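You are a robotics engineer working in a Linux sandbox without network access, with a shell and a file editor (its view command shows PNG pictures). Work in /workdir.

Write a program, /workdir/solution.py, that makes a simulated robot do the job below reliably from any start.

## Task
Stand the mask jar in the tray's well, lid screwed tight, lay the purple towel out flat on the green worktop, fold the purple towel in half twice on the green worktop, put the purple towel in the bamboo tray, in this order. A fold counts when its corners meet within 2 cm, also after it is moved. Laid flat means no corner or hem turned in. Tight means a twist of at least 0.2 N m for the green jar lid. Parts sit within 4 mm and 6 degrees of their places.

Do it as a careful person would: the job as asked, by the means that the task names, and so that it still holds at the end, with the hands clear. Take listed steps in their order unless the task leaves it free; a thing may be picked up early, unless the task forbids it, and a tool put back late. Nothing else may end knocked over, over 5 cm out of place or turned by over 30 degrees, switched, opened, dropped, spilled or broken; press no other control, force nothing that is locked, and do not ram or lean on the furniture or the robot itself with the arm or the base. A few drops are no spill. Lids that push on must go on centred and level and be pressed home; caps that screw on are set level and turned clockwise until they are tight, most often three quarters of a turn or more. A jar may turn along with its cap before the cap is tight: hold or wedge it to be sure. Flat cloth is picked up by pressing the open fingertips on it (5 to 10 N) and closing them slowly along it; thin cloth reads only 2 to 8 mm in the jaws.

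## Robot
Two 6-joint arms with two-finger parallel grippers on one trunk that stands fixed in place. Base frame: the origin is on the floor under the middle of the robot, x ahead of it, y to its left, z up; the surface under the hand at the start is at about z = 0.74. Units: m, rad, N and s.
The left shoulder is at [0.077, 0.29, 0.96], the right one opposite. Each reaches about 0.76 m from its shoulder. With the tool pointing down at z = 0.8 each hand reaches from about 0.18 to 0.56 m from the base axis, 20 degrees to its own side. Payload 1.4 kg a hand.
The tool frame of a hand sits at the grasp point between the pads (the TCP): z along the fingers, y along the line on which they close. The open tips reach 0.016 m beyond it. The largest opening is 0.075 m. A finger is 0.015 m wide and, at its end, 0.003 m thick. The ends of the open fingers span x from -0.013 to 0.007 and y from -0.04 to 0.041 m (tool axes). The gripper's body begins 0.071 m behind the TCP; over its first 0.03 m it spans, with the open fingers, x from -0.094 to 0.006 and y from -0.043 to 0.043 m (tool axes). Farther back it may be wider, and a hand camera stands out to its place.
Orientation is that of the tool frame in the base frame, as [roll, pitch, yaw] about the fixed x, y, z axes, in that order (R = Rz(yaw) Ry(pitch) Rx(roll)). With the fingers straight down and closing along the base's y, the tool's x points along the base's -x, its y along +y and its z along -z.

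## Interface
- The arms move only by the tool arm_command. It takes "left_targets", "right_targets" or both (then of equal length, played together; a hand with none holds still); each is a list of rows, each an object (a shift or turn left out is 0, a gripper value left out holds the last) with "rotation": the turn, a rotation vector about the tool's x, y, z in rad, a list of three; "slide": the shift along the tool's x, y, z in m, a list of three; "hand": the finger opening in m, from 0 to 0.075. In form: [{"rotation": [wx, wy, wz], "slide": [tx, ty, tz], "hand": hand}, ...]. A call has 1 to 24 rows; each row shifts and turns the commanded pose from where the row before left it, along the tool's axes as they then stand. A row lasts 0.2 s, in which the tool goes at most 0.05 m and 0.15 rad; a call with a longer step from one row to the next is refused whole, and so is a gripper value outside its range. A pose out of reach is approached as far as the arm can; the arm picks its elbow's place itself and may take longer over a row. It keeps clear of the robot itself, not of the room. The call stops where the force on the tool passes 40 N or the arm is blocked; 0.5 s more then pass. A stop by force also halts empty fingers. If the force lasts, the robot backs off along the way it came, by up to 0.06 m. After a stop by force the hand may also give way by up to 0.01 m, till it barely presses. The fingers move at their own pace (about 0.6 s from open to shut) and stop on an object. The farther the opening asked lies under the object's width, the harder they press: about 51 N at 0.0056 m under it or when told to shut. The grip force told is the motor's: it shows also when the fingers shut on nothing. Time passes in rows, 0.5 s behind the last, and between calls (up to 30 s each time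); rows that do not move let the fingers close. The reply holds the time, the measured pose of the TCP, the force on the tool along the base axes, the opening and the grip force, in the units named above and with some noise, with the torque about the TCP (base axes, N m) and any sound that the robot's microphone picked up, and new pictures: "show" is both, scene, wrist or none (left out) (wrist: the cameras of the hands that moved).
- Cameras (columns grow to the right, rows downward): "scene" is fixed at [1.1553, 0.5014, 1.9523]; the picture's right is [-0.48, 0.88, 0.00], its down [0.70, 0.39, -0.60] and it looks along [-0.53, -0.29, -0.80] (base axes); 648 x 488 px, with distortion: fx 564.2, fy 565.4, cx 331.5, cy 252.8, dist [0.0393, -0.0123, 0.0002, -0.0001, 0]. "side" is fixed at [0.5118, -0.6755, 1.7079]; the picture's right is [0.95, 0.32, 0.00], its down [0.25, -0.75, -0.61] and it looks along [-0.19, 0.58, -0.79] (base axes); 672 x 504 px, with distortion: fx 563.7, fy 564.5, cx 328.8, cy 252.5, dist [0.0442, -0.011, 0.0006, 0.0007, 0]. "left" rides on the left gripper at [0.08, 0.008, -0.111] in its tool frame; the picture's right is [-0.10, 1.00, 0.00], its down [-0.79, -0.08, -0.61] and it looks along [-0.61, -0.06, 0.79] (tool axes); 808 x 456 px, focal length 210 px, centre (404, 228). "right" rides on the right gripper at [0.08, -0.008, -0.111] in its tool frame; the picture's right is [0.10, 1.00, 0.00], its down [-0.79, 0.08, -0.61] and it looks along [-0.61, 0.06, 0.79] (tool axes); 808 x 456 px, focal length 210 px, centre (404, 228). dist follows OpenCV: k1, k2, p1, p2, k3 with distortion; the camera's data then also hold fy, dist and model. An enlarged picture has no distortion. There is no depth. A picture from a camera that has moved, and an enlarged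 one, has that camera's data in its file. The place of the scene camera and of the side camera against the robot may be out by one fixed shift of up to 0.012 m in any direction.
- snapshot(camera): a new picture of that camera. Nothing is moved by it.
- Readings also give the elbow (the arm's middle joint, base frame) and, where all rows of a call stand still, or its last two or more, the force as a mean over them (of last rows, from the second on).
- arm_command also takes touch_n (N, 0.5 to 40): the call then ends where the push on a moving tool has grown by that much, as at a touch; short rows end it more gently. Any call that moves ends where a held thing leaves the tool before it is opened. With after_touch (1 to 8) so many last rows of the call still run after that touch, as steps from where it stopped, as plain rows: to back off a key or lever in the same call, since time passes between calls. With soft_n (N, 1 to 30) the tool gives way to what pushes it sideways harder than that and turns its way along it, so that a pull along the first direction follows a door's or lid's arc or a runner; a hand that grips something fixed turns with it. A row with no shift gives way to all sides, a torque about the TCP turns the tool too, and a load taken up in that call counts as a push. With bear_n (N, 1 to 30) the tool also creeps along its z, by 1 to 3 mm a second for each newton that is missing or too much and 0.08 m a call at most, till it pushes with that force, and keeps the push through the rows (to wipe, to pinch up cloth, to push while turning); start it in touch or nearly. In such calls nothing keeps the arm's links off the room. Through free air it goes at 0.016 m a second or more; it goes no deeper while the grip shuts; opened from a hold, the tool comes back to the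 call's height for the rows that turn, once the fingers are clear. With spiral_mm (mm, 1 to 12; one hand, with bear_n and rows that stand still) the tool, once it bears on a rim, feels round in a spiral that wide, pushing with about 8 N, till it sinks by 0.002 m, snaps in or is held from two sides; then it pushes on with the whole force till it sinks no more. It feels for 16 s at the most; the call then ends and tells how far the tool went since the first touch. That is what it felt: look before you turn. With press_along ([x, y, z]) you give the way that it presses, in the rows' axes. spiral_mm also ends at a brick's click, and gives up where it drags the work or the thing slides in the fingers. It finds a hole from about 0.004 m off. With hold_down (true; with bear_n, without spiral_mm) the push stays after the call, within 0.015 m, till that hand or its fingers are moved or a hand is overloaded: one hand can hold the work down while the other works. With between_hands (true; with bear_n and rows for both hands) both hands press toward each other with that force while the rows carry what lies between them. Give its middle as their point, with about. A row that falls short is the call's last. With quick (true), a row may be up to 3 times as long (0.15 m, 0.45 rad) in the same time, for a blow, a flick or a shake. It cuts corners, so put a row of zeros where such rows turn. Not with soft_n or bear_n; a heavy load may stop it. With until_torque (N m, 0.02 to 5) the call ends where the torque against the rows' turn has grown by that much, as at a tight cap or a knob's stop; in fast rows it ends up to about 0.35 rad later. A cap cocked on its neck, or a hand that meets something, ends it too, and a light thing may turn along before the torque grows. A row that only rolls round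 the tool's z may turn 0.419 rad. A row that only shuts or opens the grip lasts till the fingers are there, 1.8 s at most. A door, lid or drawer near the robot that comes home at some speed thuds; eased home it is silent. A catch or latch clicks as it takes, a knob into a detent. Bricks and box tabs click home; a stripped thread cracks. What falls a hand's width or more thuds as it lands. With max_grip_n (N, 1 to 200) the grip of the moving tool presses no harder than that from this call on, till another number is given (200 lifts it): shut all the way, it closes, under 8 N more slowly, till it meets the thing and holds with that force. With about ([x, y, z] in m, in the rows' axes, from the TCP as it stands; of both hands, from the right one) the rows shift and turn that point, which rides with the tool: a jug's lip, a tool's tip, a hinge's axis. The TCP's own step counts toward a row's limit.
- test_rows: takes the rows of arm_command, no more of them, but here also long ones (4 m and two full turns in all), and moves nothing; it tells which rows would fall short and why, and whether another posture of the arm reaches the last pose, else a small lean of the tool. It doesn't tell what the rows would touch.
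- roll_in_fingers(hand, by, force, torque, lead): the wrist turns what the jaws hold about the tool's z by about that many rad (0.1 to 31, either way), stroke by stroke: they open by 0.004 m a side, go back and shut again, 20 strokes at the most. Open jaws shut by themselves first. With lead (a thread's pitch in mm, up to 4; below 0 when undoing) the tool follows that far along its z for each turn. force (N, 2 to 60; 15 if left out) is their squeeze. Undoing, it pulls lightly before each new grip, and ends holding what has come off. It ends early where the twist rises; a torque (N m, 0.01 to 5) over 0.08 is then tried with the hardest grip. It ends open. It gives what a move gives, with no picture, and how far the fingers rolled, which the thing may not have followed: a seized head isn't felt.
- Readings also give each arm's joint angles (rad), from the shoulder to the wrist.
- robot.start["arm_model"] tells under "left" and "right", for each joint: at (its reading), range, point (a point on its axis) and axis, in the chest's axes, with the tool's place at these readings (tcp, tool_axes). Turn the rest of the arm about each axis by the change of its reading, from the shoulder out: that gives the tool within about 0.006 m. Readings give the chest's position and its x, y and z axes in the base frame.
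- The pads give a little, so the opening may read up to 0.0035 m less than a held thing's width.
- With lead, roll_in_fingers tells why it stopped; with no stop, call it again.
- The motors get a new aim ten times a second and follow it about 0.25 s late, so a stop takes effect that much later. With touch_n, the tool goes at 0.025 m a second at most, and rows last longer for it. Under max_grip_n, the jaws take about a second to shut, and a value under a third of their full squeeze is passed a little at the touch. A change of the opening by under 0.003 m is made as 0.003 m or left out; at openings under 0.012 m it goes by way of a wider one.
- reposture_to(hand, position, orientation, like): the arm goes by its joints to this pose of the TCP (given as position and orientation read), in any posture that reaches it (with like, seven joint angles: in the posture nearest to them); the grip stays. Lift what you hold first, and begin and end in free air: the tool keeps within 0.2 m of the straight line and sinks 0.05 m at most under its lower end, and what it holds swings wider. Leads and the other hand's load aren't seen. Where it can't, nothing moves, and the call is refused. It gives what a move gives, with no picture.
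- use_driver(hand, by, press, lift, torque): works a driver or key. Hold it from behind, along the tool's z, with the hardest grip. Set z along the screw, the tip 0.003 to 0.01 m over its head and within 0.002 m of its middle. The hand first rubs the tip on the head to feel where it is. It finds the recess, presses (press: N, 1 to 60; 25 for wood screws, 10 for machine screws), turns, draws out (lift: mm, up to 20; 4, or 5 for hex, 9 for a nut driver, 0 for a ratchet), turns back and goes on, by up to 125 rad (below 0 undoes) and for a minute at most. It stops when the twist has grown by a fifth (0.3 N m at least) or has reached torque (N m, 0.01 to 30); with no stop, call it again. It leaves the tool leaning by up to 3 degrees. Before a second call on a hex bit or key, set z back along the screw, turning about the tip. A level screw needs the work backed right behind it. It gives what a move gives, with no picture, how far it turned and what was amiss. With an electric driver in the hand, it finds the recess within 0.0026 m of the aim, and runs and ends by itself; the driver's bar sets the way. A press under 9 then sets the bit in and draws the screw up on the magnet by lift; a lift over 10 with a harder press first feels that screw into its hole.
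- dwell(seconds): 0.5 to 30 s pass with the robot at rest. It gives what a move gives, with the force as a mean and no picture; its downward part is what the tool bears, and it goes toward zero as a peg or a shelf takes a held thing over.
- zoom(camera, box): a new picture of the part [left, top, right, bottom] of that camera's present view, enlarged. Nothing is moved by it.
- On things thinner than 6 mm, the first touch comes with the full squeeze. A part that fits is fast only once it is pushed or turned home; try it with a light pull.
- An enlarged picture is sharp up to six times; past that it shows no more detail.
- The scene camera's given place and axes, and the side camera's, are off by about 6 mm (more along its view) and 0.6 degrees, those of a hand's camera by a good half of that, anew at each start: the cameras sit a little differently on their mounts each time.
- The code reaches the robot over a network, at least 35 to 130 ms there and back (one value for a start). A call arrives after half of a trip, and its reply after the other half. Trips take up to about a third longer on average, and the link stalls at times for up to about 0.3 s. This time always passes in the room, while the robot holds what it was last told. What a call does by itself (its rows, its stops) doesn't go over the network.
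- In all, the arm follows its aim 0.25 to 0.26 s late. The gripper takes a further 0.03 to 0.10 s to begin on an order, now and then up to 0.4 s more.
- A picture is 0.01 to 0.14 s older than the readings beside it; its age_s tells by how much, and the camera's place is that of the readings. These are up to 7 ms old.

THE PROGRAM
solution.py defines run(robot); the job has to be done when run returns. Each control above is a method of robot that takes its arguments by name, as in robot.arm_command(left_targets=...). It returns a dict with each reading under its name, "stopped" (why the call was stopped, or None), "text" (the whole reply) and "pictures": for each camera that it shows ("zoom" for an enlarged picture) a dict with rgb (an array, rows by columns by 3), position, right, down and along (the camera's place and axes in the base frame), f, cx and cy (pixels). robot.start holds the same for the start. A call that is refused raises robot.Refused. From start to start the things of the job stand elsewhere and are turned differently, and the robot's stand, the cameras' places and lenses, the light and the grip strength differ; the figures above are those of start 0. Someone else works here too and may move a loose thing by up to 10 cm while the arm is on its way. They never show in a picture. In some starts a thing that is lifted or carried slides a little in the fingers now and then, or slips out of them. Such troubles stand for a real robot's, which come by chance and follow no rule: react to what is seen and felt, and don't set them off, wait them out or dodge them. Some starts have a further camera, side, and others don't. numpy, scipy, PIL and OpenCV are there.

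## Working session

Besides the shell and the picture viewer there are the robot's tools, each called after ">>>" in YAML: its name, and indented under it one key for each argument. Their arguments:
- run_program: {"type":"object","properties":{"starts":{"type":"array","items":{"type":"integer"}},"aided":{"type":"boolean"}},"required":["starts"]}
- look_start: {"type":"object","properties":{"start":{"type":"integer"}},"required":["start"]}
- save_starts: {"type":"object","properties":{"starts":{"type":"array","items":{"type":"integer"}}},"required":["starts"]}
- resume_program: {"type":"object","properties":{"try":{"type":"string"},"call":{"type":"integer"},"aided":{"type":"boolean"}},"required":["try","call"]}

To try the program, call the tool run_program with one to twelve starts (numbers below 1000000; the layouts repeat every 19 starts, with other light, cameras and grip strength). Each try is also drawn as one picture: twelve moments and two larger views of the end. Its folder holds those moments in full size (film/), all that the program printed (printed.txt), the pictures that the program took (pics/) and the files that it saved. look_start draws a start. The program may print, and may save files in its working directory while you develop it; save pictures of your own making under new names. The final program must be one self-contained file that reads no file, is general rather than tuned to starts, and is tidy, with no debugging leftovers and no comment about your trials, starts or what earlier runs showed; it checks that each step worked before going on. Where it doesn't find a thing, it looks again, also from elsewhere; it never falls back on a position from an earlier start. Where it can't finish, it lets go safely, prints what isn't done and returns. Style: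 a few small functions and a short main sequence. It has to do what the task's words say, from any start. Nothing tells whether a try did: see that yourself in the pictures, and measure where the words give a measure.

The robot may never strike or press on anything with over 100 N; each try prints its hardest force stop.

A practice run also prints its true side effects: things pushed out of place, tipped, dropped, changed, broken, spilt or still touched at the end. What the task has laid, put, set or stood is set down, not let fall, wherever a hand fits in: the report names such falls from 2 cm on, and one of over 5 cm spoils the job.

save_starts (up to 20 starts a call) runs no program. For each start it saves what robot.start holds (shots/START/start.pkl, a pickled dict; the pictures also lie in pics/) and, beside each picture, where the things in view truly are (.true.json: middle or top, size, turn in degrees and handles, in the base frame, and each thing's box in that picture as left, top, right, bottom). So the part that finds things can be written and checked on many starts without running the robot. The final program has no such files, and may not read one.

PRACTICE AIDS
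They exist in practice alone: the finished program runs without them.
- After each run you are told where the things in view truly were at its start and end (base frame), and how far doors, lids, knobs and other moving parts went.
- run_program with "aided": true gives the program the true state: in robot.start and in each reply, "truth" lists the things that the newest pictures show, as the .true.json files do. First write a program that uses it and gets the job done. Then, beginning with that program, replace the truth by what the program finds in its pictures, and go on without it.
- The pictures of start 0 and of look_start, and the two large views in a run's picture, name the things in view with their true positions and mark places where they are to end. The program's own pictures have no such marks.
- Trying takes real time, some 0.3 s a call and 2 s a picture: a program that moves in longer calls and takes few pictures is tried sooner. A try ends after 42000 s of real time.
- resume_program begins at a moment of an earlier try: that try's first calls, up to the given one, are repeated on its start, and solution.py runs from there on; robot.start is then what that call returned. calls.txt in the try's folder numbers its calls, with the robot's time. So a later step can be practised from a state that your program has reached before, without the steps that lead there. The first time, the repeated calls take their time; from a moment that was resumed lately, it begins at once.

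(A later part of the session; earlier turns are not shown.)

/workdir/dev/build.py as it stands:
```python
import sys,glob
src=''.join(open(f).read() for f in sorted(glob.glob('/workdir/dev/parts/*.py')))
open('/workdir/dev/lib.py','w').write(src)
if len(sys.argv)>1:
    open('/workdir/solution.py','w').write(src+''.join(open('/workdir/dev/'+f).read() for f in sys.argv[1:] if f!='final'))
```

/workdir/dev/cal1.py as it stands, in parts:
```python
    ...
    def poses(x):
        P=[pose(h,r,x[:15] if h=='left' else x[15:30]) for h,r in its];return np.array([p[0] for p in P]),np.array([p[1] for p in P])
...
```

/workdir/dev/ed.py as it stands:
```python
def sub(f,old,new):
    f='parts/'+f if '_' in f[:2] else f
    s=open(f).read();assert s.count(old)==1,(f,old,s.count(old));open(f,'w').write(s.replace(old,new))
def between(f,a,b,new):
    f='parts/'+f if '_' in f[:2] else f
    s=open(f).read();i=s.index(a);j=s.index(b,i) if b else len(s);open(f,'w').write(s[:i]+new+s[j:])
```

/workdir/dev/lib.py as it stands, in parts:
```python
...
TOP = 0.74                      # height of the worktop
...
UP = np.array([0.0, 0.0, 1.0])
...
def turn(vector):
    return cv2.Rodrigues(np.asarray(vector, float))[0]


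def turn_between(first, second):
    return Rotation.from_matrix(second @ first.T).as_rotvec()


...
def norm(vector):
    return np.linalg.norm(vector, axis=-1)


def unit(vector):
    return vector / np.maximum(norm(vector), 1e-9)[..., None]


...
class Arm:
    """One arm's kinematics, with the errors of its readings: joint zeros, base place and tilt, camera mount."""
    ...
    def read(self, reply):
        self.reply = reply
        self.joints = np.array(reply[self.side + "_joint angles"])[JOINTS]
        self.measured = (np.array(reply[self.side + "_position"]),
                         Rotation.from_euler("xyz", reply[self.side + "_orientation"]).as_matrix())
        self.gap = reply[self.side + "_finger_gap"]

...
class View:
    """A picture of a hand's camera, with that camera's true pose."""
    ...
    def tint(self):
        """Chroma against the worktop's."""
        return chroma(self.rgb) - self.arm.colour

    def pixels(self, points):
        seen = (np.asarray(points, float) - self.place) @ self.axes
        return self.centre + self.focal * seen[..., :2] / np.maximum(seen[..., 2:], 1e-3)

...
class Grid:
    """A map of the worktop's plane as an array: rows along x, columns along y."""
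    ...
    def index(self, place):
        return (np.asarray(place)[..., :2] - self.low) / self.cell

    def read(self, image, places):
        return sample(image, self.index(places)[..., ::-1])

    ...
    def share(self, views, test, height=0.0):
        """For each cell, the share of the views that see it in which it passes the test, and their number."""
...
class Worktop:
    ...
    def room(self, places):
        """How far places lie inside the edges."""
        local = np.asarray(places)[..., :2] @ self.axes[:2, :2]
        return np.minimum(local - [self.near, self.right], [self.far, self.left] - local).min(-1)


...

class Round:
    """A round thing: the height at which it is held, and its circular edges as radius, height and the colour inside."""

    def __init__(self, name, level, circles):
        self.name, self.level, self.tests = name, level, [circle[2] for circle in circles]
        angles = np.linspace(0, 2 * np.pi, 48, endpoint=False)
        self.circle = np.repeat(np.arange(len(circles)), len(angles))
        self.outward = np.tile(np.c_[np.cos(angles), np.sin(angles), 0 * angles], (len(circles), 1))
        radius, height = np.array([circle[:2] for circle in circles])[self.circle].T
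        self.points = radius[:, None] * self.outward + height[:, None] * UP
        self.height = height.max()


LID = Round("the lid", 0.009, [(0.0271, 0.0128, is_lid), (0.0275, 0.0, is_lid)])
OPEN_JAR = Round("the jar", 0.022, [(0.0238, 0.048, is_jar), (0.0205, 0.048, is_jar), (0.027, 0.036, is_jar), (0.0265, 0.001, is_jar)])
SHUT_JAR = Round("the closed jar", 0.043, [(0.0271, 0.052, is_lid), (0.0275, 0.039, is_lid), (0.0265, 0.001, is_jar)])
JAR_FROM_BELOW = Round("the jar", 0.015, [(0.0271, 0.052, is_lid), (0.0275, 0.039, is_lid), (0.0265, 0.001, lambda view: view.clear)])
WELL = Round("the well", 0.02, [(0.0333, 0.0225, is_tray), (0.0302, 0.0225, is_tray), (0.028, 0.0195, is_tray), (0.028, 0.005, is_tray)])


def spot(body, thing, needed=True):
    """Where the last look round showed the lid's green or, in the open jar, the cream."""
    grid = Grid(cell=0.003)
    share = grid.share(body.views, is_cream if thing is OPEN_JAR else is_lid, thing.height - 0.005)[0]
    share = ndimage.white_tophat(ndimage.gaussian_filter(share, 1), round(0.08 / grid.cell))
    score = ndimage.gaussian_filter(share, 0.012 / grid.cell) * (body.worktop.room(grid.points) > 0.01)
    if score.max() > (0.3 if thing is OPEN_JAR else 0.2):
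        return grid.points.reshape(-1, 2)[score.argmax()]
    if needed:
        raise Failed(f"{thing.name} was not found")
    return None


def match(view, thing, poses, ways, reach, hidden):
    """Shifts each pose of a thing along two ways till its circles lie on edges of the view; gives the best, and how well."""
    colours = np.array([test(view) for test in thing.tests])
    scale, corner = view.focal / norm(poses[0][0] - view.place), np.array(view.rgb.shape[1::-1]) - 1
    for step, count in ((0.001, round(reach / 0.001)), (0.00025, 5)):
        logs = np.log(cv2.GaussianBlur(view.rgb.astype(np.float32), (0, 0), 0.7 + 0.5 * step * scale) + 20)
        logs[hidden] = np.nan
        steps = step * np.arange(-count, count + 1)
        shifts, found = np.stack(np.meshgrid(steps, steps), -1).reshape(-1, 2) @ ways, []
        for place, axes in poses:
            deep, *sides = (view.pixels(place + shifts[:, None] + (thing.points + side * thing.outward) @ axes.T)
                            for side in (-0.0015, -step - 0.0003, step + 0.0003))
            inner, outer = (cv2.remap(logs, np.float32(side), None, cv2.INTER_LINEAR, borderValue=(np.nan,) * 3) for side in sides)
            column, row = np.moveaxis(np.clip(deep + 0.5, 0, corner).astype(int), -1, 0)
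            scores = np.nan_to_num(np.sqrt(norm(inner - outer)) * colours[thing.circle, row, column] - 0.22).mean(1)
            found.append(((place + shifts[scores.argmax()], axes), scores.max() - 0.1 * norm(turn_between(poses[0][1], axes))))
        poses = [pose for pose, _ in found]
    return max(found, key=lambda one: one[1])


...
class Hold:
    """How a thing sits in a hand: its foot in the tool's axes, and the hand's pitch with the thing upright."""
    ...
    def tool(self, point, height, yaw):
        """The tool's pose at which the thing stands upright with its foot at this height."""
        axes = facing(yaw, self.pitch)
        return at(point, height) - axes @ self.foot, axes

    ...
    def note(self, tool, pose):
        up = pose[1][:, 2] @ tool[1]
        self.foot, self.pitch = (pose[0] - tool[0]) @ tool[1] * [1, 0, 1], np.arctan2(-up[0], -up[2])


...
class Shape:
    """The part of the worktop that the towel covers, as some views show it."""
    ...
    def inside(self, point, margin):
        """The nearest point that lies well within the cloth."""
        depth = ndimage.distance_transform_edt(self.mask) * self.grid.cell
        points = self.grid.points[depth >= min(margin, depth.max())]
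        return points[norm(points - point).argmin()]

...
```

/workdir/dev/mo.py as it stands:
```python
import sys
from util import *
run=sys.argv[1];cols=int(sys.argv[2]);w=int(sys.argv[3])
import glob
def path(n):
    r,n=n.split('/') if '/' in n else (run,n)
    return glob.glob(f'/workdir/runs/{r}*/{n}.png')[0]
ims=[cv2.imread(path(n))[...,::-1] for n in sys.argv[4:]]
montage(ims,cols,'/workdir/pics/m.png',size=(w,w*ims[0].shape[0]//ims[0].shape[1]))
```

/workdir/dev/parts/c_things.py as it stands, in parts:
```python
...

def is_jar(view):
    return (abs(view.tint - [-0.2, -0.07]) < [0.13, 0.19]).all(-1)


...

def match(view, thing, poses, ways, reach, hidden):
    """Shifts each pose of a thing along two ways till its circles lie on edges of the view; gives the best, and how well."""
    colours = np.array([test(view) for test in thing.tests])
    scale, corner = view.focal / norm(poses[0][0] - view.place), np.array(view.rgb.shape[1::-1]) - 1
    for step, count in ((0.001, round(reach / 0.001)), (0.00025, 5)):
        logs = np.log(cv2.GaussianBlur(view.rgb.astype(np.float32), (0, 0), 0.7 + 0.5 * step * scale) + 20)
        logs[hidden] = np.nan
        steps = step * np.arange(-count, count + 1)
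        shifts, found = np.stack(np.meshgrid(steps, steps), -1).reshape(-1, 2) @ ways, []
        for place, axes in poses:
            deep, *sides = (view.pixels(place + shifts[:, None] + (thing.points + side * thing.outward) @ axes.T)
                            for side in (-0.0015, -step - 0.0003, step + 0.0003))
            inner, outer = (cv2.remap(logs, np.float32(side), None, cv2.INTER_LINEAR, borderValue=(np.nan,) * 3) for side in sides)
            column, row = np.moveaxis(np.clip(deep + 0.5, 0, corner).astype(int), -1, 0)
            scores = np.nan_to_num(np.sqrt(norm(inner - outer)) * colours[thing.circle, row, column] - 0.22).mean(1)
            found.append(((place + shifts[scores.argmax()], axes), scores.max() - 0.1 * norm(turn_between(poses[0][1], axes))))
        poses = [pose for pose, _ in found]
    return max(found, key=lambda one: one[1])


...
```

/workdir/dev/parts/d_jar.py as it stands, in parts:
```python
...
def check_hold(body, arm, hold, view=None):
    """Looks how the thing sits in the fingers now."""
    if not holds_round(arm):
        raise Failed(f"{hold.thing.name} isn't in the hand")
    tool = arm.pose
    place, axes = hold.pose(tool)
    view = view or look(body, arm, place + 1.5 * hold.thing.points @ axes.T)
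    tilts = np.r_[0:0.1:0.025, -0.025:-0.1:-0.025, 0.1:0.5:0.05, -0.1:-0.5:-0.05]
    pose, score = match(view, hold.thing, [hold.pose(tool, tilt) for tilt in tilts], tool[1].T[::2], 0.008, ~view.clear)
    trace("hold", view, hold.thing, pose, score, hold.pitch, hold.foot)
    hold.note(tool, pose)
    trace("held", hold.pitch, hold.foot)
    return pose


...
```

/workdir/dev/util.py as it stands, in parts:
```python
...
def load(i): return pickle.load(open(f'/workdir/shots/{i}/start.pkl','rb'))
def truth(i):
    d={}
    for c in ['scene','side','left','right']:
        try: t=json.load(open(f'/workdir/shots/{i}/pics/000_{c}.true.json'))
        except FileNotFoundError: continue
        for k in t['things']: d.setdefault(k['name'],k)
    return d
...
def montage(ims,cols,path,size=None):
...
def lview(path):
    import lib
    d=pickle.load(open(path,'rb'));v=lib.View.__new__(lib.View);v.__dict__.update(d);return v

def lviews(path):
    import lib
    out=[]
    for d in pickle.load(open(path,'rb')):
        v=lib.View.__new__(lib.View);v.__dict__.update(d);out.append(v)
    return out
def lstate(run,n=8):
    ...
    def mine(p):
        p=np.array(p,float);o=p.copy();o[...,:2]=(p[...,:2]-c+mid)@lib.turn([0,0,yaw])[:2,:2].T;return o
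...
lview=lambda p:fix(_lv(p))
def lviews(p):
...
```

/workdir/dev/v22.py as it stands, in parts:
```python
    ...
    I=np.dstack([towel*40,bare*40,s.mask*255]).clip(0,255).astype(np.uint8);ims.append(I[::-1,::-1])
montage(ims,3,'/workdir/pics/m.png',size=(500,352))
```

```bash
cd /workdir/dev; cat > ds.py <<'E'
# dataset of towel shapes with true corners -> ds.pkl (incremental)
import glob,pickle,os,re,sys,numpy as np,lib
from util import *
from multiprocessing import Pool
D=pickle.load(open('ds.pkl','rb')) if os.path.exists('ds.pkl') else {}
def one(k):
    run,n=k
    try:
        b=lstate(run,n);vs=lviews(f'/workdir/runs/{run}/views_{n}.pkl')
        if len(vs)<6: return k,None
        s=lib.Shape(b,vs);c=b.mine(b.truth['purple towel']['own_corners'])
        return k,dict(mask=np.packbits(s.mask),share=s.share,c=c,top=b.worktop.numbers)
    except Exception as e: return k,None
keys=[(f.split('/')[3],int(re.findall(r'o(\d+)',f)[-1])) for f in glob.glob('/workdir/runs/*/o[0-9]*.png')]
keys=[k for k in keys if k not in D and k[0]>'058']
with Pool(4) as p: D.update(p.map(one,keys))
pickle.dump(D,open('ds.pkl','wb'));G=[d['share'] for d in D.values() if d];print(len(G),np.histogram(G,np.arange(.1,1.11,.1))[0])
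E
nproc; time python3 ds.py; df -h /workdir | tail -1
```

```text
2
220 [ 1 81  9 10 27 11 18 19 30 14]
/dev/vda        252G  9.3G   72G  12% /
real	0m48.922s
user	1m19.855s
sys	0m14.981s
```

```bash
cd /workdir/dev; cat > v23.py <<'E'
import pickle,numpy as np,cv2
from util import *
D={k:d for k,d in sorted(pickle.load(open('ds.pkl','rb')).items()) if d and .36<d['share']<.9 and k[0][:11] not in('090_start74','090_start80','090_start78')}
ims=[];last=None
for (run,n),d in D.items():
    c=d['c'][:,:2]
    if sorted(np.linalg.norm(c-np.roll(c,1,0),axis=1))[1]<.04: continue
    i=cv2.imread(f'/workdir/runs/{run}/o{n}.png')[40:450,20:560,::-1];i=cv2.resize(i,(180,137),interpolation=cv2.INTER_AREA)
    cv2.putText(i,f'{run[:3]}_{run[9:]}/{n}',(2,10),0,.35,(0,0,0),1);ims.append(i)
print(len(ims));montage(ims[-48:],8,'/workdir/pics/m.png')
E
python3 v23.py
```

```text
42
```

View /workdir/pics/m.png

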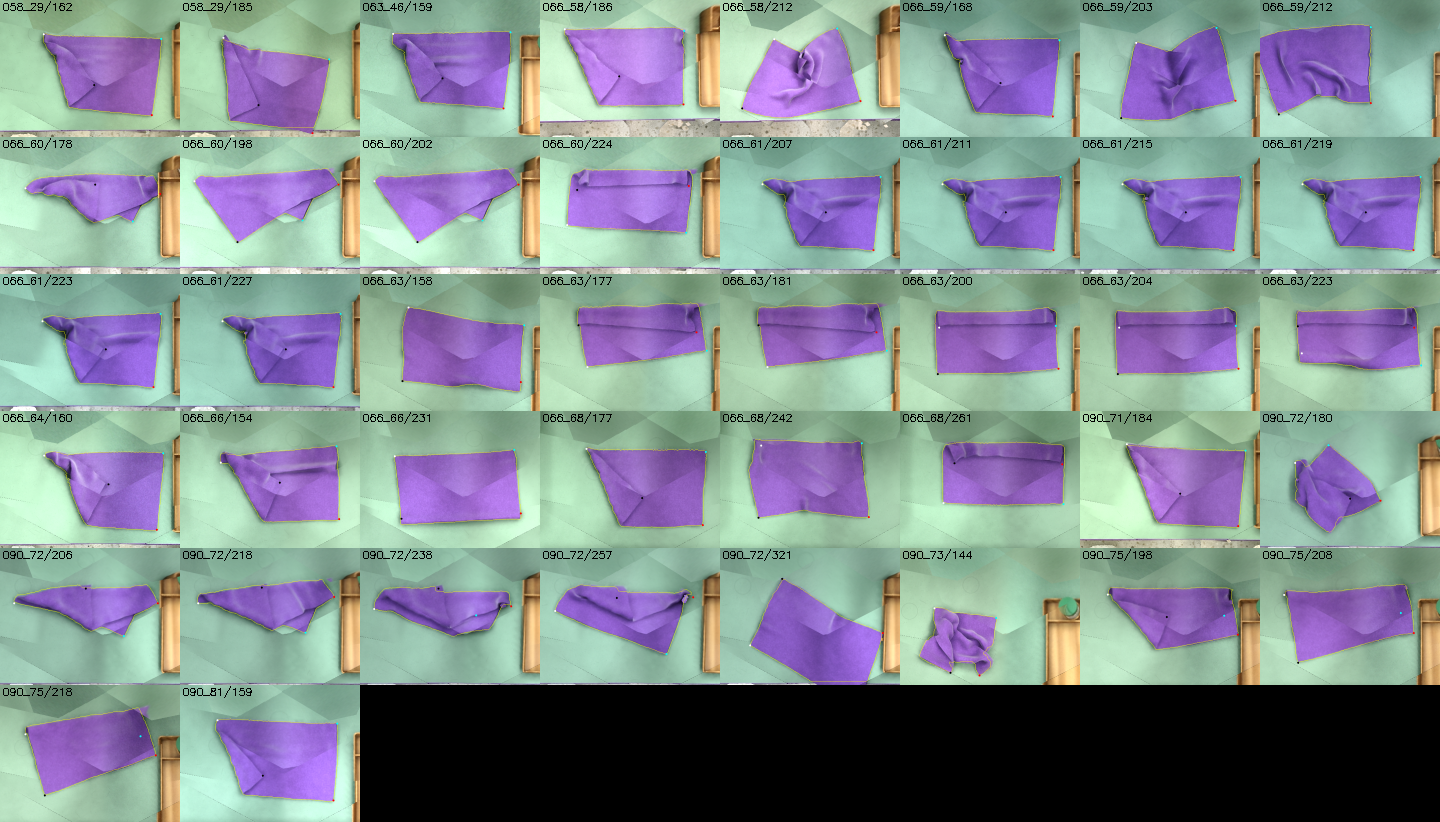

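```bash
cd /workdir/runs; grep -h -o "FAILED.*" 05[0-9]*/dev.txt 06[0-9]*/dev.txt 090*/dev.txt | sed 's/\[.*//' | sort | uniq -c | sort -rn; grep -l "JAR DONE\| tight " 05*/dev.txt 06*/dev.txt 090*/dev.txt | wc -l; grep " ! " 05*/dev.txt 06*/dev.txt 090*/dev.txt | grep -i "left the\|thud\|slip" | cut -c1-200
```

```text
     22 FAILED a hand was stopped on its way
     14 FAILED the lid isn't where it was seen
     14 FAILED it did not work in all tries
     12 FAILED the closed jar isn't where it was seen
     12 FAILED no way was found to take the lid
      7 FAILED the lid was not found
      6 FAILED the jar isn't where it was seen
      6 FAILED a corner of the towel can't be seen
      5 FAILED the tray was not found
      4 FAILED the towel was not found
      4 FAILED the right hand can't reach the towel there
      4 FAILED the lid did not go home
      4 FAILED the fingers missed the towel
      2 FAILED the right hand missed the jar
      2 FAILED the fingers missed the closed jar
      2 FAILED no way was found to set the lid down
      1 FAILED the left hand met something
      1 FAILED the left hand can't reach 
      1 FAILED no way was found to stroke the towel
      1 FAILED no smooth path was found
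42
066_start61/dev.txt:  ! 142 arm_command ['stopped in row 4 (right hand): the held thing left the tool; the commanded pose is now the measured one']
066_start67/dev.txt:  ! 64 arm_command ['stopped in row 5 (left hand): the held thing left the tool; the commanded pose is now the measured one']
090_start79/dev.txt:  ! 79 arm_command ['stopped in row 6 (left hand): the held thing left the tool; the commanded pose is now the measured one']
090_start82/dev.txt:  ! 140 arm_command ['stopped in row 5 (right hand): the held thing left the tool; the commanded pose is now the measured one']
```

```bash
cd /workdir/runs; for x in "066_start61 128 175" "066_start67 55 90" "090_start79 70 100" "090_start82 128 150"; do set -- $x; echo == $1; awk -v a=$2 -v b=$3 '{n=($1=="!")?$2:$1} n+0>=a && n+0<=b' $1/dev.txt | sed -E 's/ +/ /g' | cut -c1-110; done; grep -c "isn't where" 066*/dev.txt 090*/dev.txt | grep -v ":0"; grep -h " hold " 066*/dev.txt 090*/dev.txt | wc -l
```

```text
== 066_start61
130 step [296. 40.]
131 pick the closed jar 0.24 0.92
134 measure [m16] the closed jar [289.7 4.8 0. ] 0.22 0.94
137 at r [288 3 53] [0.15 0.19 0.92] Fz 0.1 gap 75.0 [287.1 1.3 52.2]
141 hold [m17] the closed jar [286.8 0.3 19.5] 0.19 0.24 [10.7 -0. 51.5]
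 ! 142 arm_command ['stopped in row 4 (right hand): the held thing left the tool; the commanded pose is now th
142 FAILED a hand was stopped on its way
147 step [287. -32.]
148 pick the closed jar 0.24 0.92
151 measure [m18] the closed jar [286. 0.5 0. ] 0.21 0.94
154 at r [283 -4 51] [0.14 0.18 0.92] Fz 0.4 gap 75.0 [283.4 -2.9 52.2]
158 hold [m19] the closed jar [283.6 -3.7 18.4] 0.20 0.23 [ 6.6 -0. 51.2]
161 hold [m20] the closed jar [ 566.8 -345.6 45.5] 0.29 0.23 [ 7.1 0. 51. ]
161 measure [m21] the well [ 572. -346.3 0. ] 0.24 1.00
166 seat the well 0.001609 [ 0.8 -0.7]
172 step [ 614. -344.]
175 shape 0.267 [[469 22 3] [621 -49 3] [714 93 9] [471 47 29]] open 0.28 top 66
== 066_start67
56 measure [m6] the closed jar [451.5 243. 0. ] 0.29 0.94
59 at l [450 244 53] [-0.0 0.0 -0.16] Fz 0.3 gap 74.9 [449.5 243.3 53. ]
63 hold [m7] the closed jar [448.2 243.4 18.3] 0.36 -0.003257 [-1.8 -0. 52.8]
 ! 64 arm_command ['stopped in row 5 (left hand): the held thing left the tool; the commanded pose is now the 
64 FAILED a hand was stopped on its way
69 FAILED the lid was not found
72 FAILED the lid was not found
75 FAILED the lid was not found
78 FAILED the lid was not found
81 FAILED the lid was not found
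84 FAILED the lid was not found
87 FAILED the lid was not found
== 090_start79
70 step [476. 364.]
70 pick the closed jar 0 -0.02759
73 measure [m7] the closed jar [456. 286.2 0. ] 0.23 0.93
76 at l [456 286 56] [0.01 -0.0 -0.03] Fz 0.6 gap 75.0 [454. 286.3 53. ]
 ! 79 arm_command ['stopped in row 6 (left hand): the held thing left the tool; the commanded pose is now the 
79 FAILED a hand was stopped on its way
84 step [452. 406.]
84 pick the closed jar 0 0.25
87 measure [m8] the closed jar [455. 379.5 0. ] -0.10 0.81
90 at l [453 379 54] [0.01 0.0 0.26] Fz 0.0 gap 74.5 [453.1 379. 53. ]
95 hold [m9] the closed jar [356.8 251.4 176.9] -0.07735 0.006915 [-1.2 -0. 53.9]
100 measure [m10] the jar [350.3 242.2 176.9] 0.007382 1.00
== 090_start82
131 step [284. -71.]
131 pick the closed jar 0 0.89
134 measure [m11] the closed jar [282.2 -22.8 0. ] 0.21 0.90
137 at r [283 -22 55] [0.0 0.0 0.89] Fz 0.7 gap 75.2 [281. -24.3 53. ]
 ! 140 arm_command ['stopped in row 5 (right hand): the held thing left the tool; the commanded pose is now th
140 FAILED a hand was stopped on its way
145 step [236. 58.]
066_start61/dev.txt:1
090_start74/dev.txt:1
090_start77/dev.txt:3
090_start79/dev.txt:4
090_start82/dev.txt:6
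160
```

```bash
cd /workdir/dev; grep -A12 "^145 step" ../runs/090_start82/dev.txt | sed -E 's/ +/ /g' | cut -c1-90;  grep -B2 -A3 "isn't where" ../runs/090_start74/dev.txt | sed -E 's/ +/ /g' | cut -c1-90; python3 mo.py 090_start79 4 330 m8 m9 090_start82/m12 090_start82/m13
```

```text
145 step [236. 58.]
151 pick the closed jar 0 -0.91
154 measure [m12] the closed jar [234.8 68.7 0. ] -0.06885 0.69
154 FAILED the closed jar isn't where it was seen
160 step [236. 61.]
166 pick the closed jar 0 -0.90
169 measure [m13] the closed jar [234.5 68.7 0. ] -0.06326 0.69
169 FAILED the closed jar isn't where it was seen
175 step [236. 58.]
181 pick the closed jar 0 -0.91
184 measure [m14] the closed jar [234.5 68.7 0. ] -0.07111 0.69
184 FAILED the closed jar isn't where it was seen
190 step [236. 58.]
12 pick the jar 0 1.29
15 measure [m1] the jar [527. 289.2 0. ] -0.20 0
15 FAILED the jar isn't where it was seen
21 step [254. 316.]
21 pick the jar 0.48 0.006886
24 measure [m2] the jar [637.5 295.8 0. ] 0.15 0.74
```

View /workdir/pics/m.png

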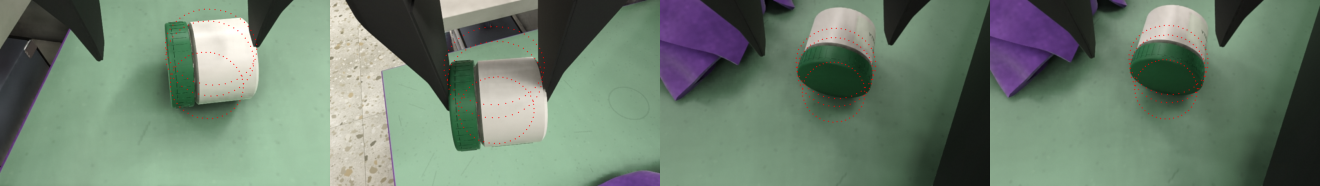

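```bash
cd /workdir/dev; cp -r parts parts_090; python3 - <<'E'
from ed import *
between('c_things.py','class Round:','def spot(','''class Round:
    """A round thing: the height at which it is held, and its circular edges as radius, height, the colour inside,
    and whether they border a face that looks up (1) or down (-1). With tip, it is turned so far about its middle."""

    def __init__(self, name, level, circles, tip=np.zeros(3)):
        self.name, self.level, self.circles, self.tests = name, level, circles, [circle[2] for circle in circles]
        angles, axes = np.linspace(0, 2 * np.pi, 48, endpoint=False), turn(tip)
        self.circle = np.repeat(np.arange(len(circles)), len(angles))
        radius, height, face = np.array([(*circle[:2], circle[3]) for circle in circles])[self.circle].T[..., None]
        self.outward = np.tile(np.c_[np.cos(angles), np.sin(angles), 0 * angles], (len(circles), 1)) @ axes.T
        self.height, self.axis = height.max(), axes[:, 2]
        self.points = radius * self.outward + (height - self.height / 2) * self.axis + self.height / 2 * UP
        self.faces = face * self.axis


LID = Round("the lid", 0.009, [(0.0271, 0.0128, is_lid, 1), (0.0275, 0.0, is_lid, -1)])
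OPEN_JAR = Round("the jar", 0.022, [(0.0238, 0.048, is_jar, 1), (0.0205, 0.048, is_jar, 1), (0.027, 0.036, is_jar, 1),
                                    (0.0265, 0.001, is_jar, -1)])
SHUT_JAR = Round("the closed jar", 0.043, [(0.0271, 0.052, is_lid, 1), (0.0275, 0.039, is_lid, -1), (0.0265, 0.001, is_jar, -1)])
RAISED_JAR = Round("the jar", 0.015, SHUT_JAR.circles[:2] + [(0.0265, 0.001, lambda view: view.clear, -1)])
WELL = Round("the well", 0.02, [(0.0333, 0.0225, is_tray, 1), (0.0302, 0.0225, is_tray, 1), (0.028, 0.0195, is_tray, 1),
                                (0.028, 0.005, is_tray, 1)])


''')
sub('d_jar.py','JAR_FROM_BELOW','RAISED_JAR')
sub('c_things.py','''            scores = np.nan_to_num(np.sqrt(norm(inner - outer)) * colours[thing.circle, row, column] - 0.22).mean(1)
''','''            eye = unit((view.place - place) @ axes - thing.points)
            shown = np.clip(4 * np.maximum((eye * thing.outward).sum(1), (eye * thing.faces).sum(1)), 0, 1)
            scores = np.nan_to_num(shown * (np.sqrt(norm(inner - outer)) * colours[thing.circle, row, column] - 0.22)).mean(1)
''')
E
grep -n "def spot" -B4 parts/c_things.py | head; python3 build.py; cat > v24.py <<'E'
import glob,re,sys,numpy as np,pickle
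from util import *
from lib import *
from multiprocessing import Pool
S=load(0);M={}
for s in('left','right'):
    a=Arm(s,S);v=View(S['pictures'][s],a);p,F=a.measured;M[s]=(F.T@(v.place-p),F.T@v.axes)
TH={'the lid':LID,'the jar':OPEN_JAR,'the closed jar':SHUT_JAR,'the well':WELL}
def one(run):
    out=[];b=lstate(run,sorted(int(re.findall(r'state_(\d+)',f)[0]) for f in glob.glob(f'/workdir/runs/{run}/state_*'))[0])
    for l in open(f'/workdir/runs/{run}/dev.txt'):
        m=re.match(r'\d+ (hold|measure) \[(m\d+)\] ([a-z ]+) \[(.*?)\] (\S+) (\S+)(?: \[(.*)\])?',l)
        if not m: continue
        v=lview(f'/workdir/runs/{run}/{m[2]}.view');th=TH[m[3]];old=np.array(m[4].split(),float)/1e3+TOP*UP
        if m[1]=='hold':
            e=getattr(b,v.arm.side).errors;p,F=M[v.arm.side];p=p+e[11:14];F=turn(e[14:17])@F;A=v.axes@F.T;tool=(v.place-A@p,A)
            h=Hold(th,float(m[6]),np.array(m[7].split(),float)/1e3);p0=h.pitch
            tilts = np.r_[0:0.1:0.025, -0.025:-0.1:-0.025, 0.1:0.5:0.05, -0.1:-0.5:-0.05]
            pose,sc=match(v,th,[h.pose(tool,t) for t in tilts],tool[1].T[::2],.008,~v.clear);h.note(tool,pose);t=h.pitch-p0
        else:
            if old[2]>TOP+.1: th=RAISED_JAR
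            pose,sc=match(v,th,[(old+[.003,-.003,0],np.eye(3))],np.eye(3)[:2],.012,~v.clear);t=0
        out.append((run,m[1],m[2],m[3] if th is not RAISED_JAR else 'raised',t,norm(pose[0]-old)*1e3,sc,float(m[5])))
    return out
with Pool(2) as p: R=sum(p.map(one,[f.split('/')[-1] for f in sorted(glob.glob('/workdir/runs/090*')+glob.glob('/workdir/runs/066*'))]),[])
for k in sorted({(r[1],r[3]) for r in R}):
    X=np.array([r[4:] for r in R if (r[1],r[3])==k]);print(k,len(X),'tilt',np.percentile(X[:,0],[5,50,95]).round(2),'d',np.percentile(X[:,1],[50,90]).round(1),'score',np.percentile(X[:,2],[5,20,50]).round(2))
for r in R:
    if abs(r[4])>.11 or r[5]>2.5 or r[6]<.12: print(r[0][1:3]+r[0][-2:],r[1][0],r[2],r[3][4:8],*np.round(r[4:],2),end=' | ')
E
time python3 v24.py
```

```text
45-WELL = Round("the well", 0.02, [(0.0333, 0.0225, is_tray, 1), (0.0302, 0.0225, is_tray, 1), (0.028, 0.0195, is_tray, 1),
46-                                (0.028, 0.005, is_tray, 1)])
47-
48-
49:def spot(body, thing, needed=True):
('hold', 'the closed jar') 97 tilt [-0.03 -0.    0.02] d [0.6 1.4] score [0.16 0.2  0.27]
('hold', 'the jar') 18 tilt [-0.03 -0.    0.02] d [0.9 1.7] score [0.07 0.09 0.12]
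('hold', 'the lid') 45 tilt [-0.03 -0.    0.07] d [0.6 5.2] score [0.18 0.23 0.28]
('measure', 'raised') 21 tilt [0. 0. 0.] d [0.4 2.7] score [0.   0.01 0.02]
('measure', 'the closed jar') 79 tilt [0. 0. 0.] d [0.  6.1] score [-0.03  0.15  0.22]
('measure', 'the jar') 42 tilt [0. 0. 0.] d [0.1 0.5] score [0.14 0.24 0.3 ]
('measure', 'the lid') 34 tilt [0. 0. 0.] d [0.  0.9] score [0.08 0.2  0.26]
('measure', 'the well') 18 tilt [0. 0. 0.] d [0.  0.9] score [0.07 0.16 0.32]
6657 m m9 ed 0.0 2.3 0.01 -0.02 | 6658 h m2 jar -0.0 1.25 0.1 0.1 | 6658 m m12 ed 0.0 0.0 0.03 -0.0 | 6658 h m16 clos -0.03 6.23 0.16 0.14 | 6659 h m2 jar -0.0 1.26 0.12 0.14 | 6659 h m3 jar -0.0 0.87 0.1 0.13 | 6659 m m12 ed 0.0 0.35 0.01 -0.02 | 6659 h m17 clos -0.05 3.25 0.16 0.15 | 6660 h m2 jar 0.0 0.87 0.12 0.12 | 6660 h m3 jar 0.03 2.29 0.12 0.12 | 6660 m m12 ed 0.0 0.56 0.02 -0.0 | 6661 m m4 lid 0.0 18.12 -0.09 -0.2 | 6661 m m13 ed 0.0 0.0 0.02 -0.01 | 6662 m m1 lid 0.0 2.51 0.16 0.14 | 6663 h m8 clos -0.08 3.36 0.16 0.18 | 6663 m m9 ed 0.0 0.0 0.01 -0.02 | 6664 m m9 ed 0.0 0.25 0.03 0.0 | 6666 m m9 ed 0.0 2.7 0.0 -0.03 | 6666 h m14 clos 0.15 2.53 0.21 0.22 | 6666 m m15 well 0.0 0.25 0.08 0.19 | 6668 m m12 ed 0.0 0.56 0.04 0.01 | 6669 h m5 lid 0.0 3.29 0.19 0.31 | 9070 h m6 clos 0.02 9.18 0.15 0.2 | 9070 m m7 ed 0.0 2.8 0.02 -0.01 | 9071 h m2 jar -0.0 0.93 0.08 0.07 | 9071 m m9 ed 0.0 0.35 0.0 -0.03 | 9071 m m14 well 0.0 4.76 0.2 0.22 | 9072 m m1 jar 0.0 0.56 0.08 0.08 | 9072 h m2 jar -0.0 0.34 0.03 0.03 | 9072 m m9 ed 0.0 0.35 0.05 0.02 | 9073 m m7 ed 0.0 0.56 0.07 0.04 | 9073 h m11 clos 0.15 3.51 0.19 0.22 | 9074 m m1 jar 0.0 11.1 -0.15 -0.2 | 9074 h m3 jar -0.03 0.26 0.11 0.12 | 9074 m m10 ed 0.0 0.35 0.02 -0.01 | 9075 m m11 ed 0.0 0.35 0.0 -0.03 | 9077 h m2 jar -0.03 0.48 0.07 0.06 | 9077 h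 m4 lid -0.0 7.01 0.31 0.33 | 9077 m m6 clos 0.0 0.35 -0.06 -0.11 | 9077 h m8 lid 0.1 7.77 0.27 0.38 | 9077 m m10 lid 0.0 11.0 -0.07 -0.18 | 9077 h m12 lid 0.05 7.74 0.29 0.42 | 9077 h m15 lid 0.15 5.36 0.28 0.43 | 9077 h m18 lid 0.05 4.91 0.28 0.42 | 9077 m m21 clos 0.0 11.6 -0.02 0.02 | 9077 h m23 jar -0.03 1.04 0.11 0.12 | 9077 h m25 lid 0.07 6.49 0.32 0.42 | 9078 m m9 ed 0.0 0.0 0.03 -0.01 | 9079 h m2 jar -0.03 0.41 0.09 0.1 | 9079 m m8 clos 0.0 10.68 -0.01 -0.1 | 9079 h m9 clos -0.0 3.27 -0.04 -0.08 | 9079 m m10 ed 0.0 0.35 0.03 0.01 | 9079 m m11 clos 0.0 11.92 -0.02 -0.14 | 9079 m m12 clos 0.0 9.58 -0.02 -0.14 | 9079 m m13 clos 0.0 10.2 -0.01 -0.11 | 9079 h m14 clos -0.0 4.0 -0.04 -0.09 | 9079 m m15 ed 0.0 4.07 0.02 0.0 | 9079 m m16 clos 0.0 12.31 -0.02 -0.12 | 9079 m m17 clos 0.0 10.85 -0.01 -0.11 | 9080 m m9 ed 0.0 0.25 0.04 0.0 | 9080 m m14 well 0.0 2.57 0.02 0.12 | 9081 m m7 ed 0.0 2.06 -0.01 -0.04 | 9082 m m8 ed 0.0 0.35 0.06 0.03 | 9082 m m12 clos 0.0 0.79 -0.03 -0.07 | 9082 m m13 clos 0.0 5.94 -0.04 -0.06 | 9082 m m14 clos 0.0 0.35 -0.04 -0.07 | 9082 m m15 clos 0.0 0.35 -0.03 -0.07 | 9082 m m16 clos 0.0 6.58 -0.04 -0.06 | 9082 m m17 clos 0.0 0.56 -0.03 -0.07 | 
real	0m22.182s
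user	0m41.213s
sys	0m1.507s
```

```bash
cd /workdir/dev; python3 - <<'E'
s=open('v24.py').read()
s=s.replace("        out.append((run","""        if (run[1:3]+run[-2:],m[2]) in SHOW:
            I=cv2.imread(f'/workdir/runs/{run}/{m[2]}.png')[::-1,::-1].copy();P=v.pixels(pose[0]+th.points@pose[1].T)
            for p in P: cv2.circle(I,(int(p[0]+.5),int(p[1]+.5)),1,(255,255,0),-1)
            c=P.mean(0);r=np.ptp(P,axis=0).max()*.6;I=cv2.getRectSubPix(I,(int(2*r),int(2*r)),tuple(c));cv2.imwrite(f'/tmp/s_{run}{m[2]}.png',cv2.resize(I[::-1,::-1],(300,300)))
        out.append((run""").replace("def one(run)","SHOW=[tuple(a.split(':')) for a in sys.argv[1:]]\ndef one(run)")
s=s[:s.index('for r in R:')]+"montage([cv2.imread(f)[...,::-1] for f in sorted(glob.glob('/tmp/s_*.png'))],5,'/workdir/pics/m.png')\n"
open('v24.py','w').write(s)
E
rm -f /tmp/s_*; python3 v24.py 9070:m6 6658:m16 9073:m11 6669:m5 9070:m7 >/dev/null
```

```text
(no output)
```

View /workdir/pics/m.png

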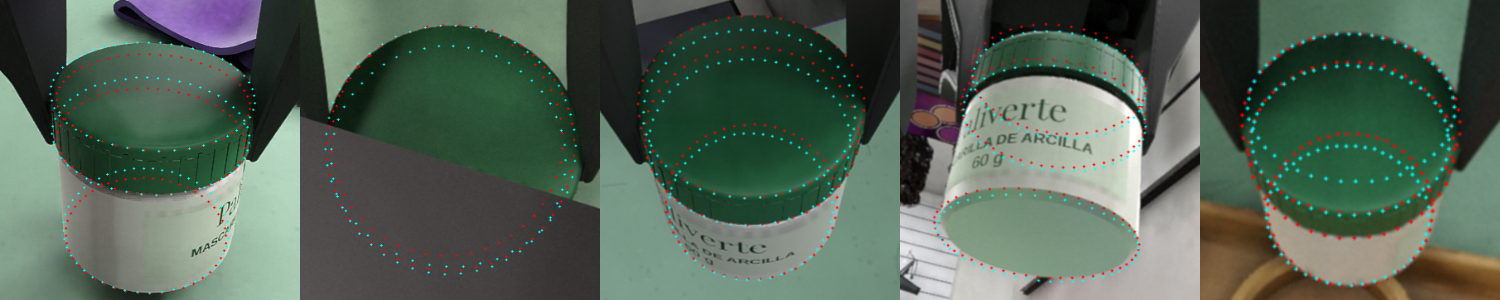

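```bash
cd /workdir/dev; python3 - <<'E'
from ed import *
between('c_things.py','class Round:','def spot(','''class Round:
    """A round thing: the height at which it is held, and its circular edges as radius, height and the colour inside."""

    def __init__(self, name, level, circles, hollow=False, tipped=(0, 0, 0)):
        self.name, self.level, self.hollow, self.tests = name, level, hollow, [circle[2] for circle in circles]
        angles, axes = np.linspace(0, 2 * np.pi, 48, endpoint=False), turn(tipped)
        self.circle = np.repeat(np.arange(len(circles)), len(angles))
        radius, height = np.array([circle[:2] for circle in circles])[self.circle].T[..., None]
        self.outward = np.tile(np.c_[np.cos(angles), np.sin(angles), 0 * angles], (len(circles), 1)) @ axes.T
        self.height, self.axis = height.max(), axes[:, 2]
        self.points = radius * self.outward + (height - self.height / 2) * self.axis + self.height / 2 * UP
        self.faces = (1.0 * (height == height.max()) - (height == height.min())) * self.axis

    def shown(self, eye):
        """How well each point shows as an edge to an eye, which is given in the thing's own axes."""
        rays = unit(eye - self.points)
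        side = (rays * self.outward).sum(1) * np.where((rays * self.faces).sum(1) > 0, -1, 1)
        return np.clip(4 * side, self.hollow, 1)


JAR_EDGES = [(0.0271, 0.052, is_lid), (0.0275, 0.039, is_lid), (0.0265, 0.001, is_jar)]
LID = Round("the lid", 0.009, [(0.0271, 0.0128, is_lid), (0.0275, 0.0, is_lid)])
SHUT_JAR = Round("the closed jar", 0.043, JAR_EDGES)
RAISED_JAR = Round("the jar", 0.015, JAR_EDGES[:2] + [(0.0265, 0.001, lambda view: view.clear)])
OPEN_JAR = Round("the jar", 0.022, [(*edge, is_jar) for edge in ((0.0238, 0.048), (0.0205, 0.048), (0.027, 0.036), (0.0265, 0.001))], True)
WELL = Round("the well", 0.02, [(*edge, is_tray) for edge in ((0.0333, 0.0225), (0.0302, 0.0225), (0.028, 0.0195), (0.028, 0.005))], True)


''')
sub('c_things.py','''            eye = unit((view.place - place) @ axes - thing.points)
            shown = np.clip(4 * np.maximum((eye * thing.outward).sum(1), (eye * thing.faces).sum(1)), 0, 1)
            scores = np.nan_to_num(shown * (np.sqrt(norm(inner - outer)) * colours[thing.circle, row, column] - 0.22)).mean(1)
''','''            scores = np.nan_to_num(np.sqrt(norm(inner - outer)) * colours[thing.circle, row, column] - 0.22)
            scores = (scores * thing.shown((view.place - place) @ axes)).mean(1)
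''')
s=open('v24.py').read()
s=s.replace("p0=h.pitch","p0=h.pitch;f0=h.foot").replace("t=h.pitch-p0","t=h.pitch-p0;df=(h.foot-f0)[::2]*1e3").replace(";t=0\n",";t=0;df=[0,0]\n").replace("sc,float(m[5])))","sc,float(m[5]),*df))")
s=s.replace("montage([cv2","""for r in R:
    if r[0][-2:] not in('77','79','82') and r[3]!='the well' and (abs(r[4])>.06 or r[5]>2.5 or norm(np.array(r[8:]))>4): print(r[0][1:3]+r[0][-2:],r[1][0],r[2],r[3][4:8],*np.round(r[4:8],2),np.round(r[8:]),end=' | ')
if SHOW: montage([cv2""")
open('v24.py','w').write(s)
E
python3 build.py; rm -f /tmp/s_*; python3 v24.py 9070:m6 6658:m16 9073:m11 9077:m4 9070:m7
```

```text
('hold', 'the closed jar') 97 tilt [-0.03 -0.    0.05] d [0.6 1.5] score [0.13 0.16 0.22]
('hold', 'the jar') 18 tilt [-0.03 -0.    0.02] d [0.8 1.5] score [0.06 0.09 0.12]
('hold', 'the lid') 45 tilt [-0.03 -0.    0.04] d [0.7 4.8] score [0.12 0.18 0.23]
('measure', 'raised') 21 tilt [0. 0. 0.] d [0.6 2.5] score [0.02 0.03 0.04]
('measure', 'the closed jar') 79 tilt [0. 0. 0.] d [0.3 7.5] score [-0.03  0.1   0.16]
('measure', 'the jar') 42 tilt [0. 0. 0.] d [0.  0.4] score [0.15 0.25 0.32]
('measure', 'the lid') 34 tilt [0. 0. 0.] d [0.3 1.7] score [0.05 0.12 0.14]
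('measure', 'the well') 18 tilt [0. 0. 0.] d [0.  0.9] score [0.07 0.16 0.32]
6658 h m16 clos -0.03 6.23 0.11 0.14 [ 0. -4.] | 6658 h m17 clos -0.05 1.6 0.19 0.27 [ 1. -6.] | 6659 h m17 clos 0.15 2.72 0.14 0.15 [-1.  4.] | 6661 m m4 lid 0.0 18.12 -0.05 -0.2 [0 0] | 6662 m m1 lid 0.0 4.74 0.13 0.14 [0 0] | 6662 h m2 lid -0.0 0.33 0.24 0.36 [ 4. -9.] | 6663 h m14 clos 0.15 3.07 0.22 0.28 [1. 2.] | 6666 h m14 clos 0.15 2.53 0.21 0.22 [0. 3.] | 6668 h m2 jar -0.0 1.02 0.14 0.14 [-3.  3.] | 6669 h m5 lid 0.0 3.29 0.19 0.31 [-2.  1.] | 9070 m m7 ed 0.0 2.8 0.05 -0.01 [0 0] | 9070 h m11 clos 0.15 4.17 0.18 0.18 [1. 2.] | 9071 m m9 ed 0.0 4.56 0.03 -0.03 [0 0] | 9072 h m2 jar -0.0 0.34 0.03 0.03 [-4. -4.] | 9073 h m11 clos 0.15 3.51 0.19 0.22 [1. 3.] | 9074 m m1 jar 0.0 11.19 -0.19 -0.2 [0 0] | 9074 m m10 ed 0.0 2.5 0.03 -0.01 [0 0] | 9080 h m2 lid -0.03 0.62 0.15 0.24 [ 2. -7.] | 
```

View /workdir/pics/m.png

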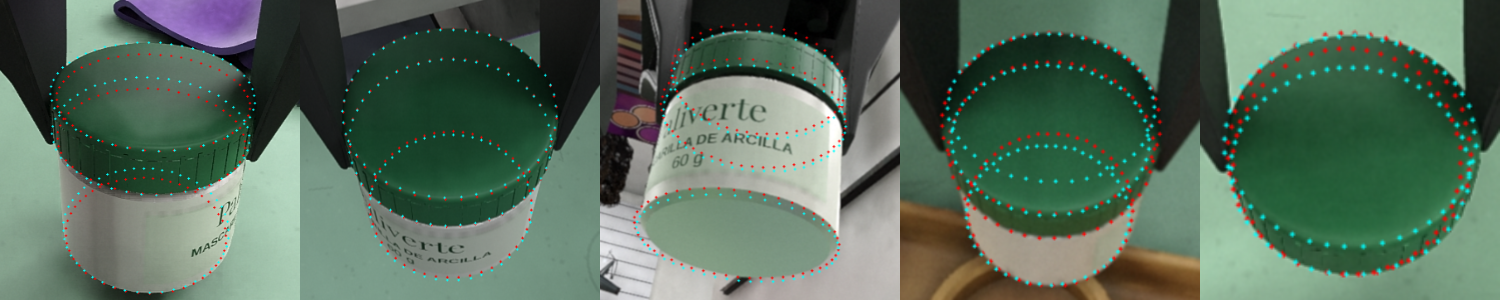

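```bash
cd /workdir/dev; python3 - <<'E'
from ed import *
sub('c_things.py','def is_jar(view):','''def is_lid_side(view):
    """The lid's green also under the coloured light that things beside it throw back."""
    return (view.tint[..., 0] > -0.1) & (view.tint.sum(-1) > 0.15)


def is_jar(view):''')
sub('c_things.py','(0.0275, 0.039, is_lid)','(0.0275, 0.039, is_lid_side)')
sub('c_things.py','(0.0275, 0.0, is_lid)','(0.0275, 0.0, is_lid_side)')
sub('c_things.py','def match(view, thing, poses, ways, reach, hidden):','def match(view, thing, poses, ways, reach, hidden, doubt=0.0):')
sub('c_things.py','''gives the best, and how well."""
    colours = np.array([test(view) for test in thing.tests])''','''gives the best, and how well.
    doubt is what it costs to lie away from the first pose."""
    colours, expected = np.array([test(view) for test in thing.tests]), poses[0]''')
sub('c_things.py','''.mean(1)
            found.append(((place + shifts[scores.argmax()], axes), scores.max() - 0.1 * norm(turn_between(poses[0][1], axes))))''','''.mean(1)
            scores -= doubt * (norm(place + shifts - expected[0]) + 0.02 * norm(turn_between(expected[1], axes)))
            found.append(((place + shifts[scores.argmax()], axes), scores.max()))''')
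sub('d_jar.py','0.008, ~view.clear)','0.008, ~view.clear, doubt=7)')
s=open('v24.py').read().replace(".008,~v.clear)",".008,~v.clear,7)");open('v24.py','w').write(s)
E
python3 build.py; rm -f /tmp/s_*; python3 v24.py 6662:m1 6662:m2 9080:m2 6658:m17 9071:m9
```

```text
('hold', 'the closed jar') 97 tilt [-0.   -0.    0.02] d [0.6 1.3] score [0.13 0.16 0.21]
('hold', 'the jar') 18 tilt [-0.03 -0.    0.02] d [1.3 3.3] score [0.05 0.07 0.11]
('hold', 'the lid') 45 tilt [-0.05 -0.    0.02] d [1.1 4.8] score [0.11 0.17 0.21]
('measure', 'raised') 21 tilt [0. 0. 0.] d [0.5 2.9] score [0.03 0.05 0.07]
('measure', 'the closed jar') 79 tilt [0. 0. 0.] d [0.3 7.5] score [-0.03  0.1   0.16]
('measure', 'the jar') 42 tilt [0. 0. 0.] d [0.  0.4] score [0.15 0.25 0.32]
('measure', 'the lid') 34 tilt [0. 0. 0.] d [0.3 3.1] score [0.05 0.12 0.15]
('measure', 'the well') 18 tilt [0. 0. 0.] d [0.  0.9] score [0.07 0.16 0.32]
6657 m m9 ed 0.0 2.51 0.05 -0.02 [0 0] | 6658 h m17 clos -0.0 7.03 0.17 0.27 [ 0. -0.] | 6661 h m2 lid -0.0 3.87 0.07 0.17 [ 1. -0.] | 6661 m m4 lid 0.0 18.12 -0.05 -0.2 [0 0] | 6661 m m13 ed 0.0 2.85 0.05 -0.01 [0 0] | 6662 m m1 lid 0.0 4.74 0.13 0.14 [0 0] | 6662 h m2 lid -0.05 1.93 0.18 0.36 [ 2. -7.] | 6668 h m2 jar -0.0 4.03 0.13 0.14 [-1.  1.] | 6669 h m5 lid 0.0 4.58 0.2 0.31 [-1. -0.] | 9070 m m7 ed 0.0 3.26 0.08 -0.01 [0 0] | 9071 h m2 jar -0.0 2.97 0.07 0.07 [1. 0.] | 9071 h m4 lid -0.05 3.11 0.18 0.3 [ 0. -0.] | 9071 m m9 ed 0.0 5.1 0.07 -0.03 [0 0] | 9072 h m2 jar -0.0 1.57 -0.01 0.03 [-4. -3.] | 9074 m m1 jar 0.0 11.19 -0.19 -0.2 [0 0] | 9080 h m2 lid -0.0 5.94 0.13 0.24 [ 0. -2.] | 9081 m m7 ed 0.0 2.69 0.05 -0.04 [0 0] | 
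```

View /workdir/pics/m.png

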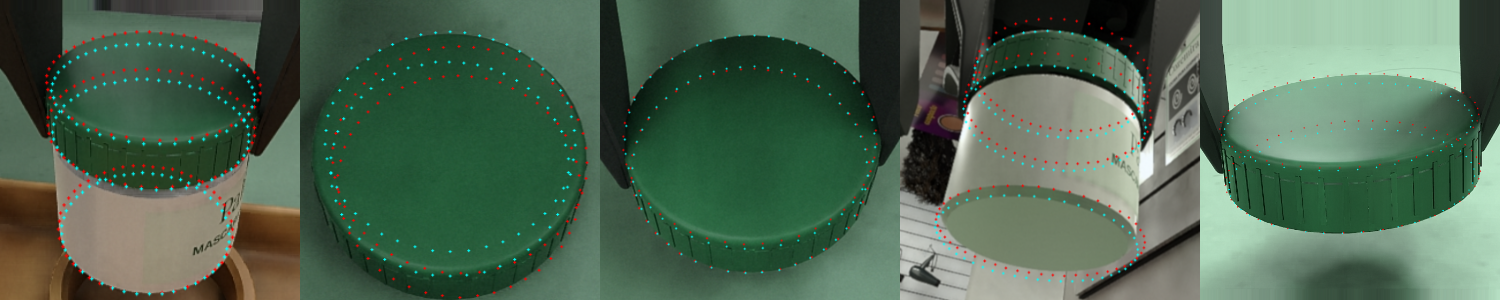

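```bash
cd /workdir/dev; cat > v25.py <<'E'
import glob,re,sys,numpy as np,pickle
from util import *
from lib import *
from multiprocessing import Pool
def one(k):
    run,n=k;b=lstate(run,n);vs=lviews(f'/workdir/runs/{run}/views_{n}.pkl');grid=Grid(cell=.003);o=[]
    for test,h in((is_lid,.008),(is_lid,.047),(is_cream,.043)):
        s=grid.share(vs,test,h)[0];s=ndimage.white_tophat(ndimage.gaussian_filter(s,1),27);o.append((ndimage.gaussian_filter(s,4)*(b.worktop.room(grid.points)>.01)).max())
    T=b.truth;d=norm(np.array(T['mask jar']['centre'])-T['green jar lid']['centre'])
    return run[1:3]+run[-2:],n,'open' if d>.04 else 'shut' if T['mask jar']['tilt']<20 else 'lying',*o
K=[(f.split('/')[-2],int(m)) for f in sorted(glob.glob('/workdir/runs/090*/dev.txt')+glob.glob('/workdir/runs/066*/dev.txt')) for m in re.findall(r'^(\d+) step',open(f).read(),re.M)]
with Pool(2) as p: R=p.map(one,K)
for k in('open','shut','lying'):
    X=np.array([r[3:] for r in R if r[2]==k]);print(k,len(X),np.percentile(X,[0,10,50,90,100],axis=0).T.round(2).tolist())
print([(r[0],r[1],round(r[4],2)) for r in R if r[2]=='shut' and r[4]<.6])
E
python3 v25.py
```

```text
open 47 [[0.61, 0.7, 0.94, 0.95, 0.96], [0.33, 0.36, 0.43, 0.56, 0.68], [0.48, 0.55, 0.58, 0.63, 0.64]]
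shut 60 [[0.41, 0.44, 0.47, 0.55, 0.62], [0.57, 0.74, 0.93, 0.95, 0.95], [0.09, 0.09, 0.11, 0.14, 0.62]]
lying 12 [[0.25, 0.25, 0.34, 0.41, 0.41], [0.32, 0.32, 0.44, 0.55, 0.55], [0.1, 0.11, 0.12, 0.13, 0.14]]
[('9077', 296, np.float64(0.57))]
```

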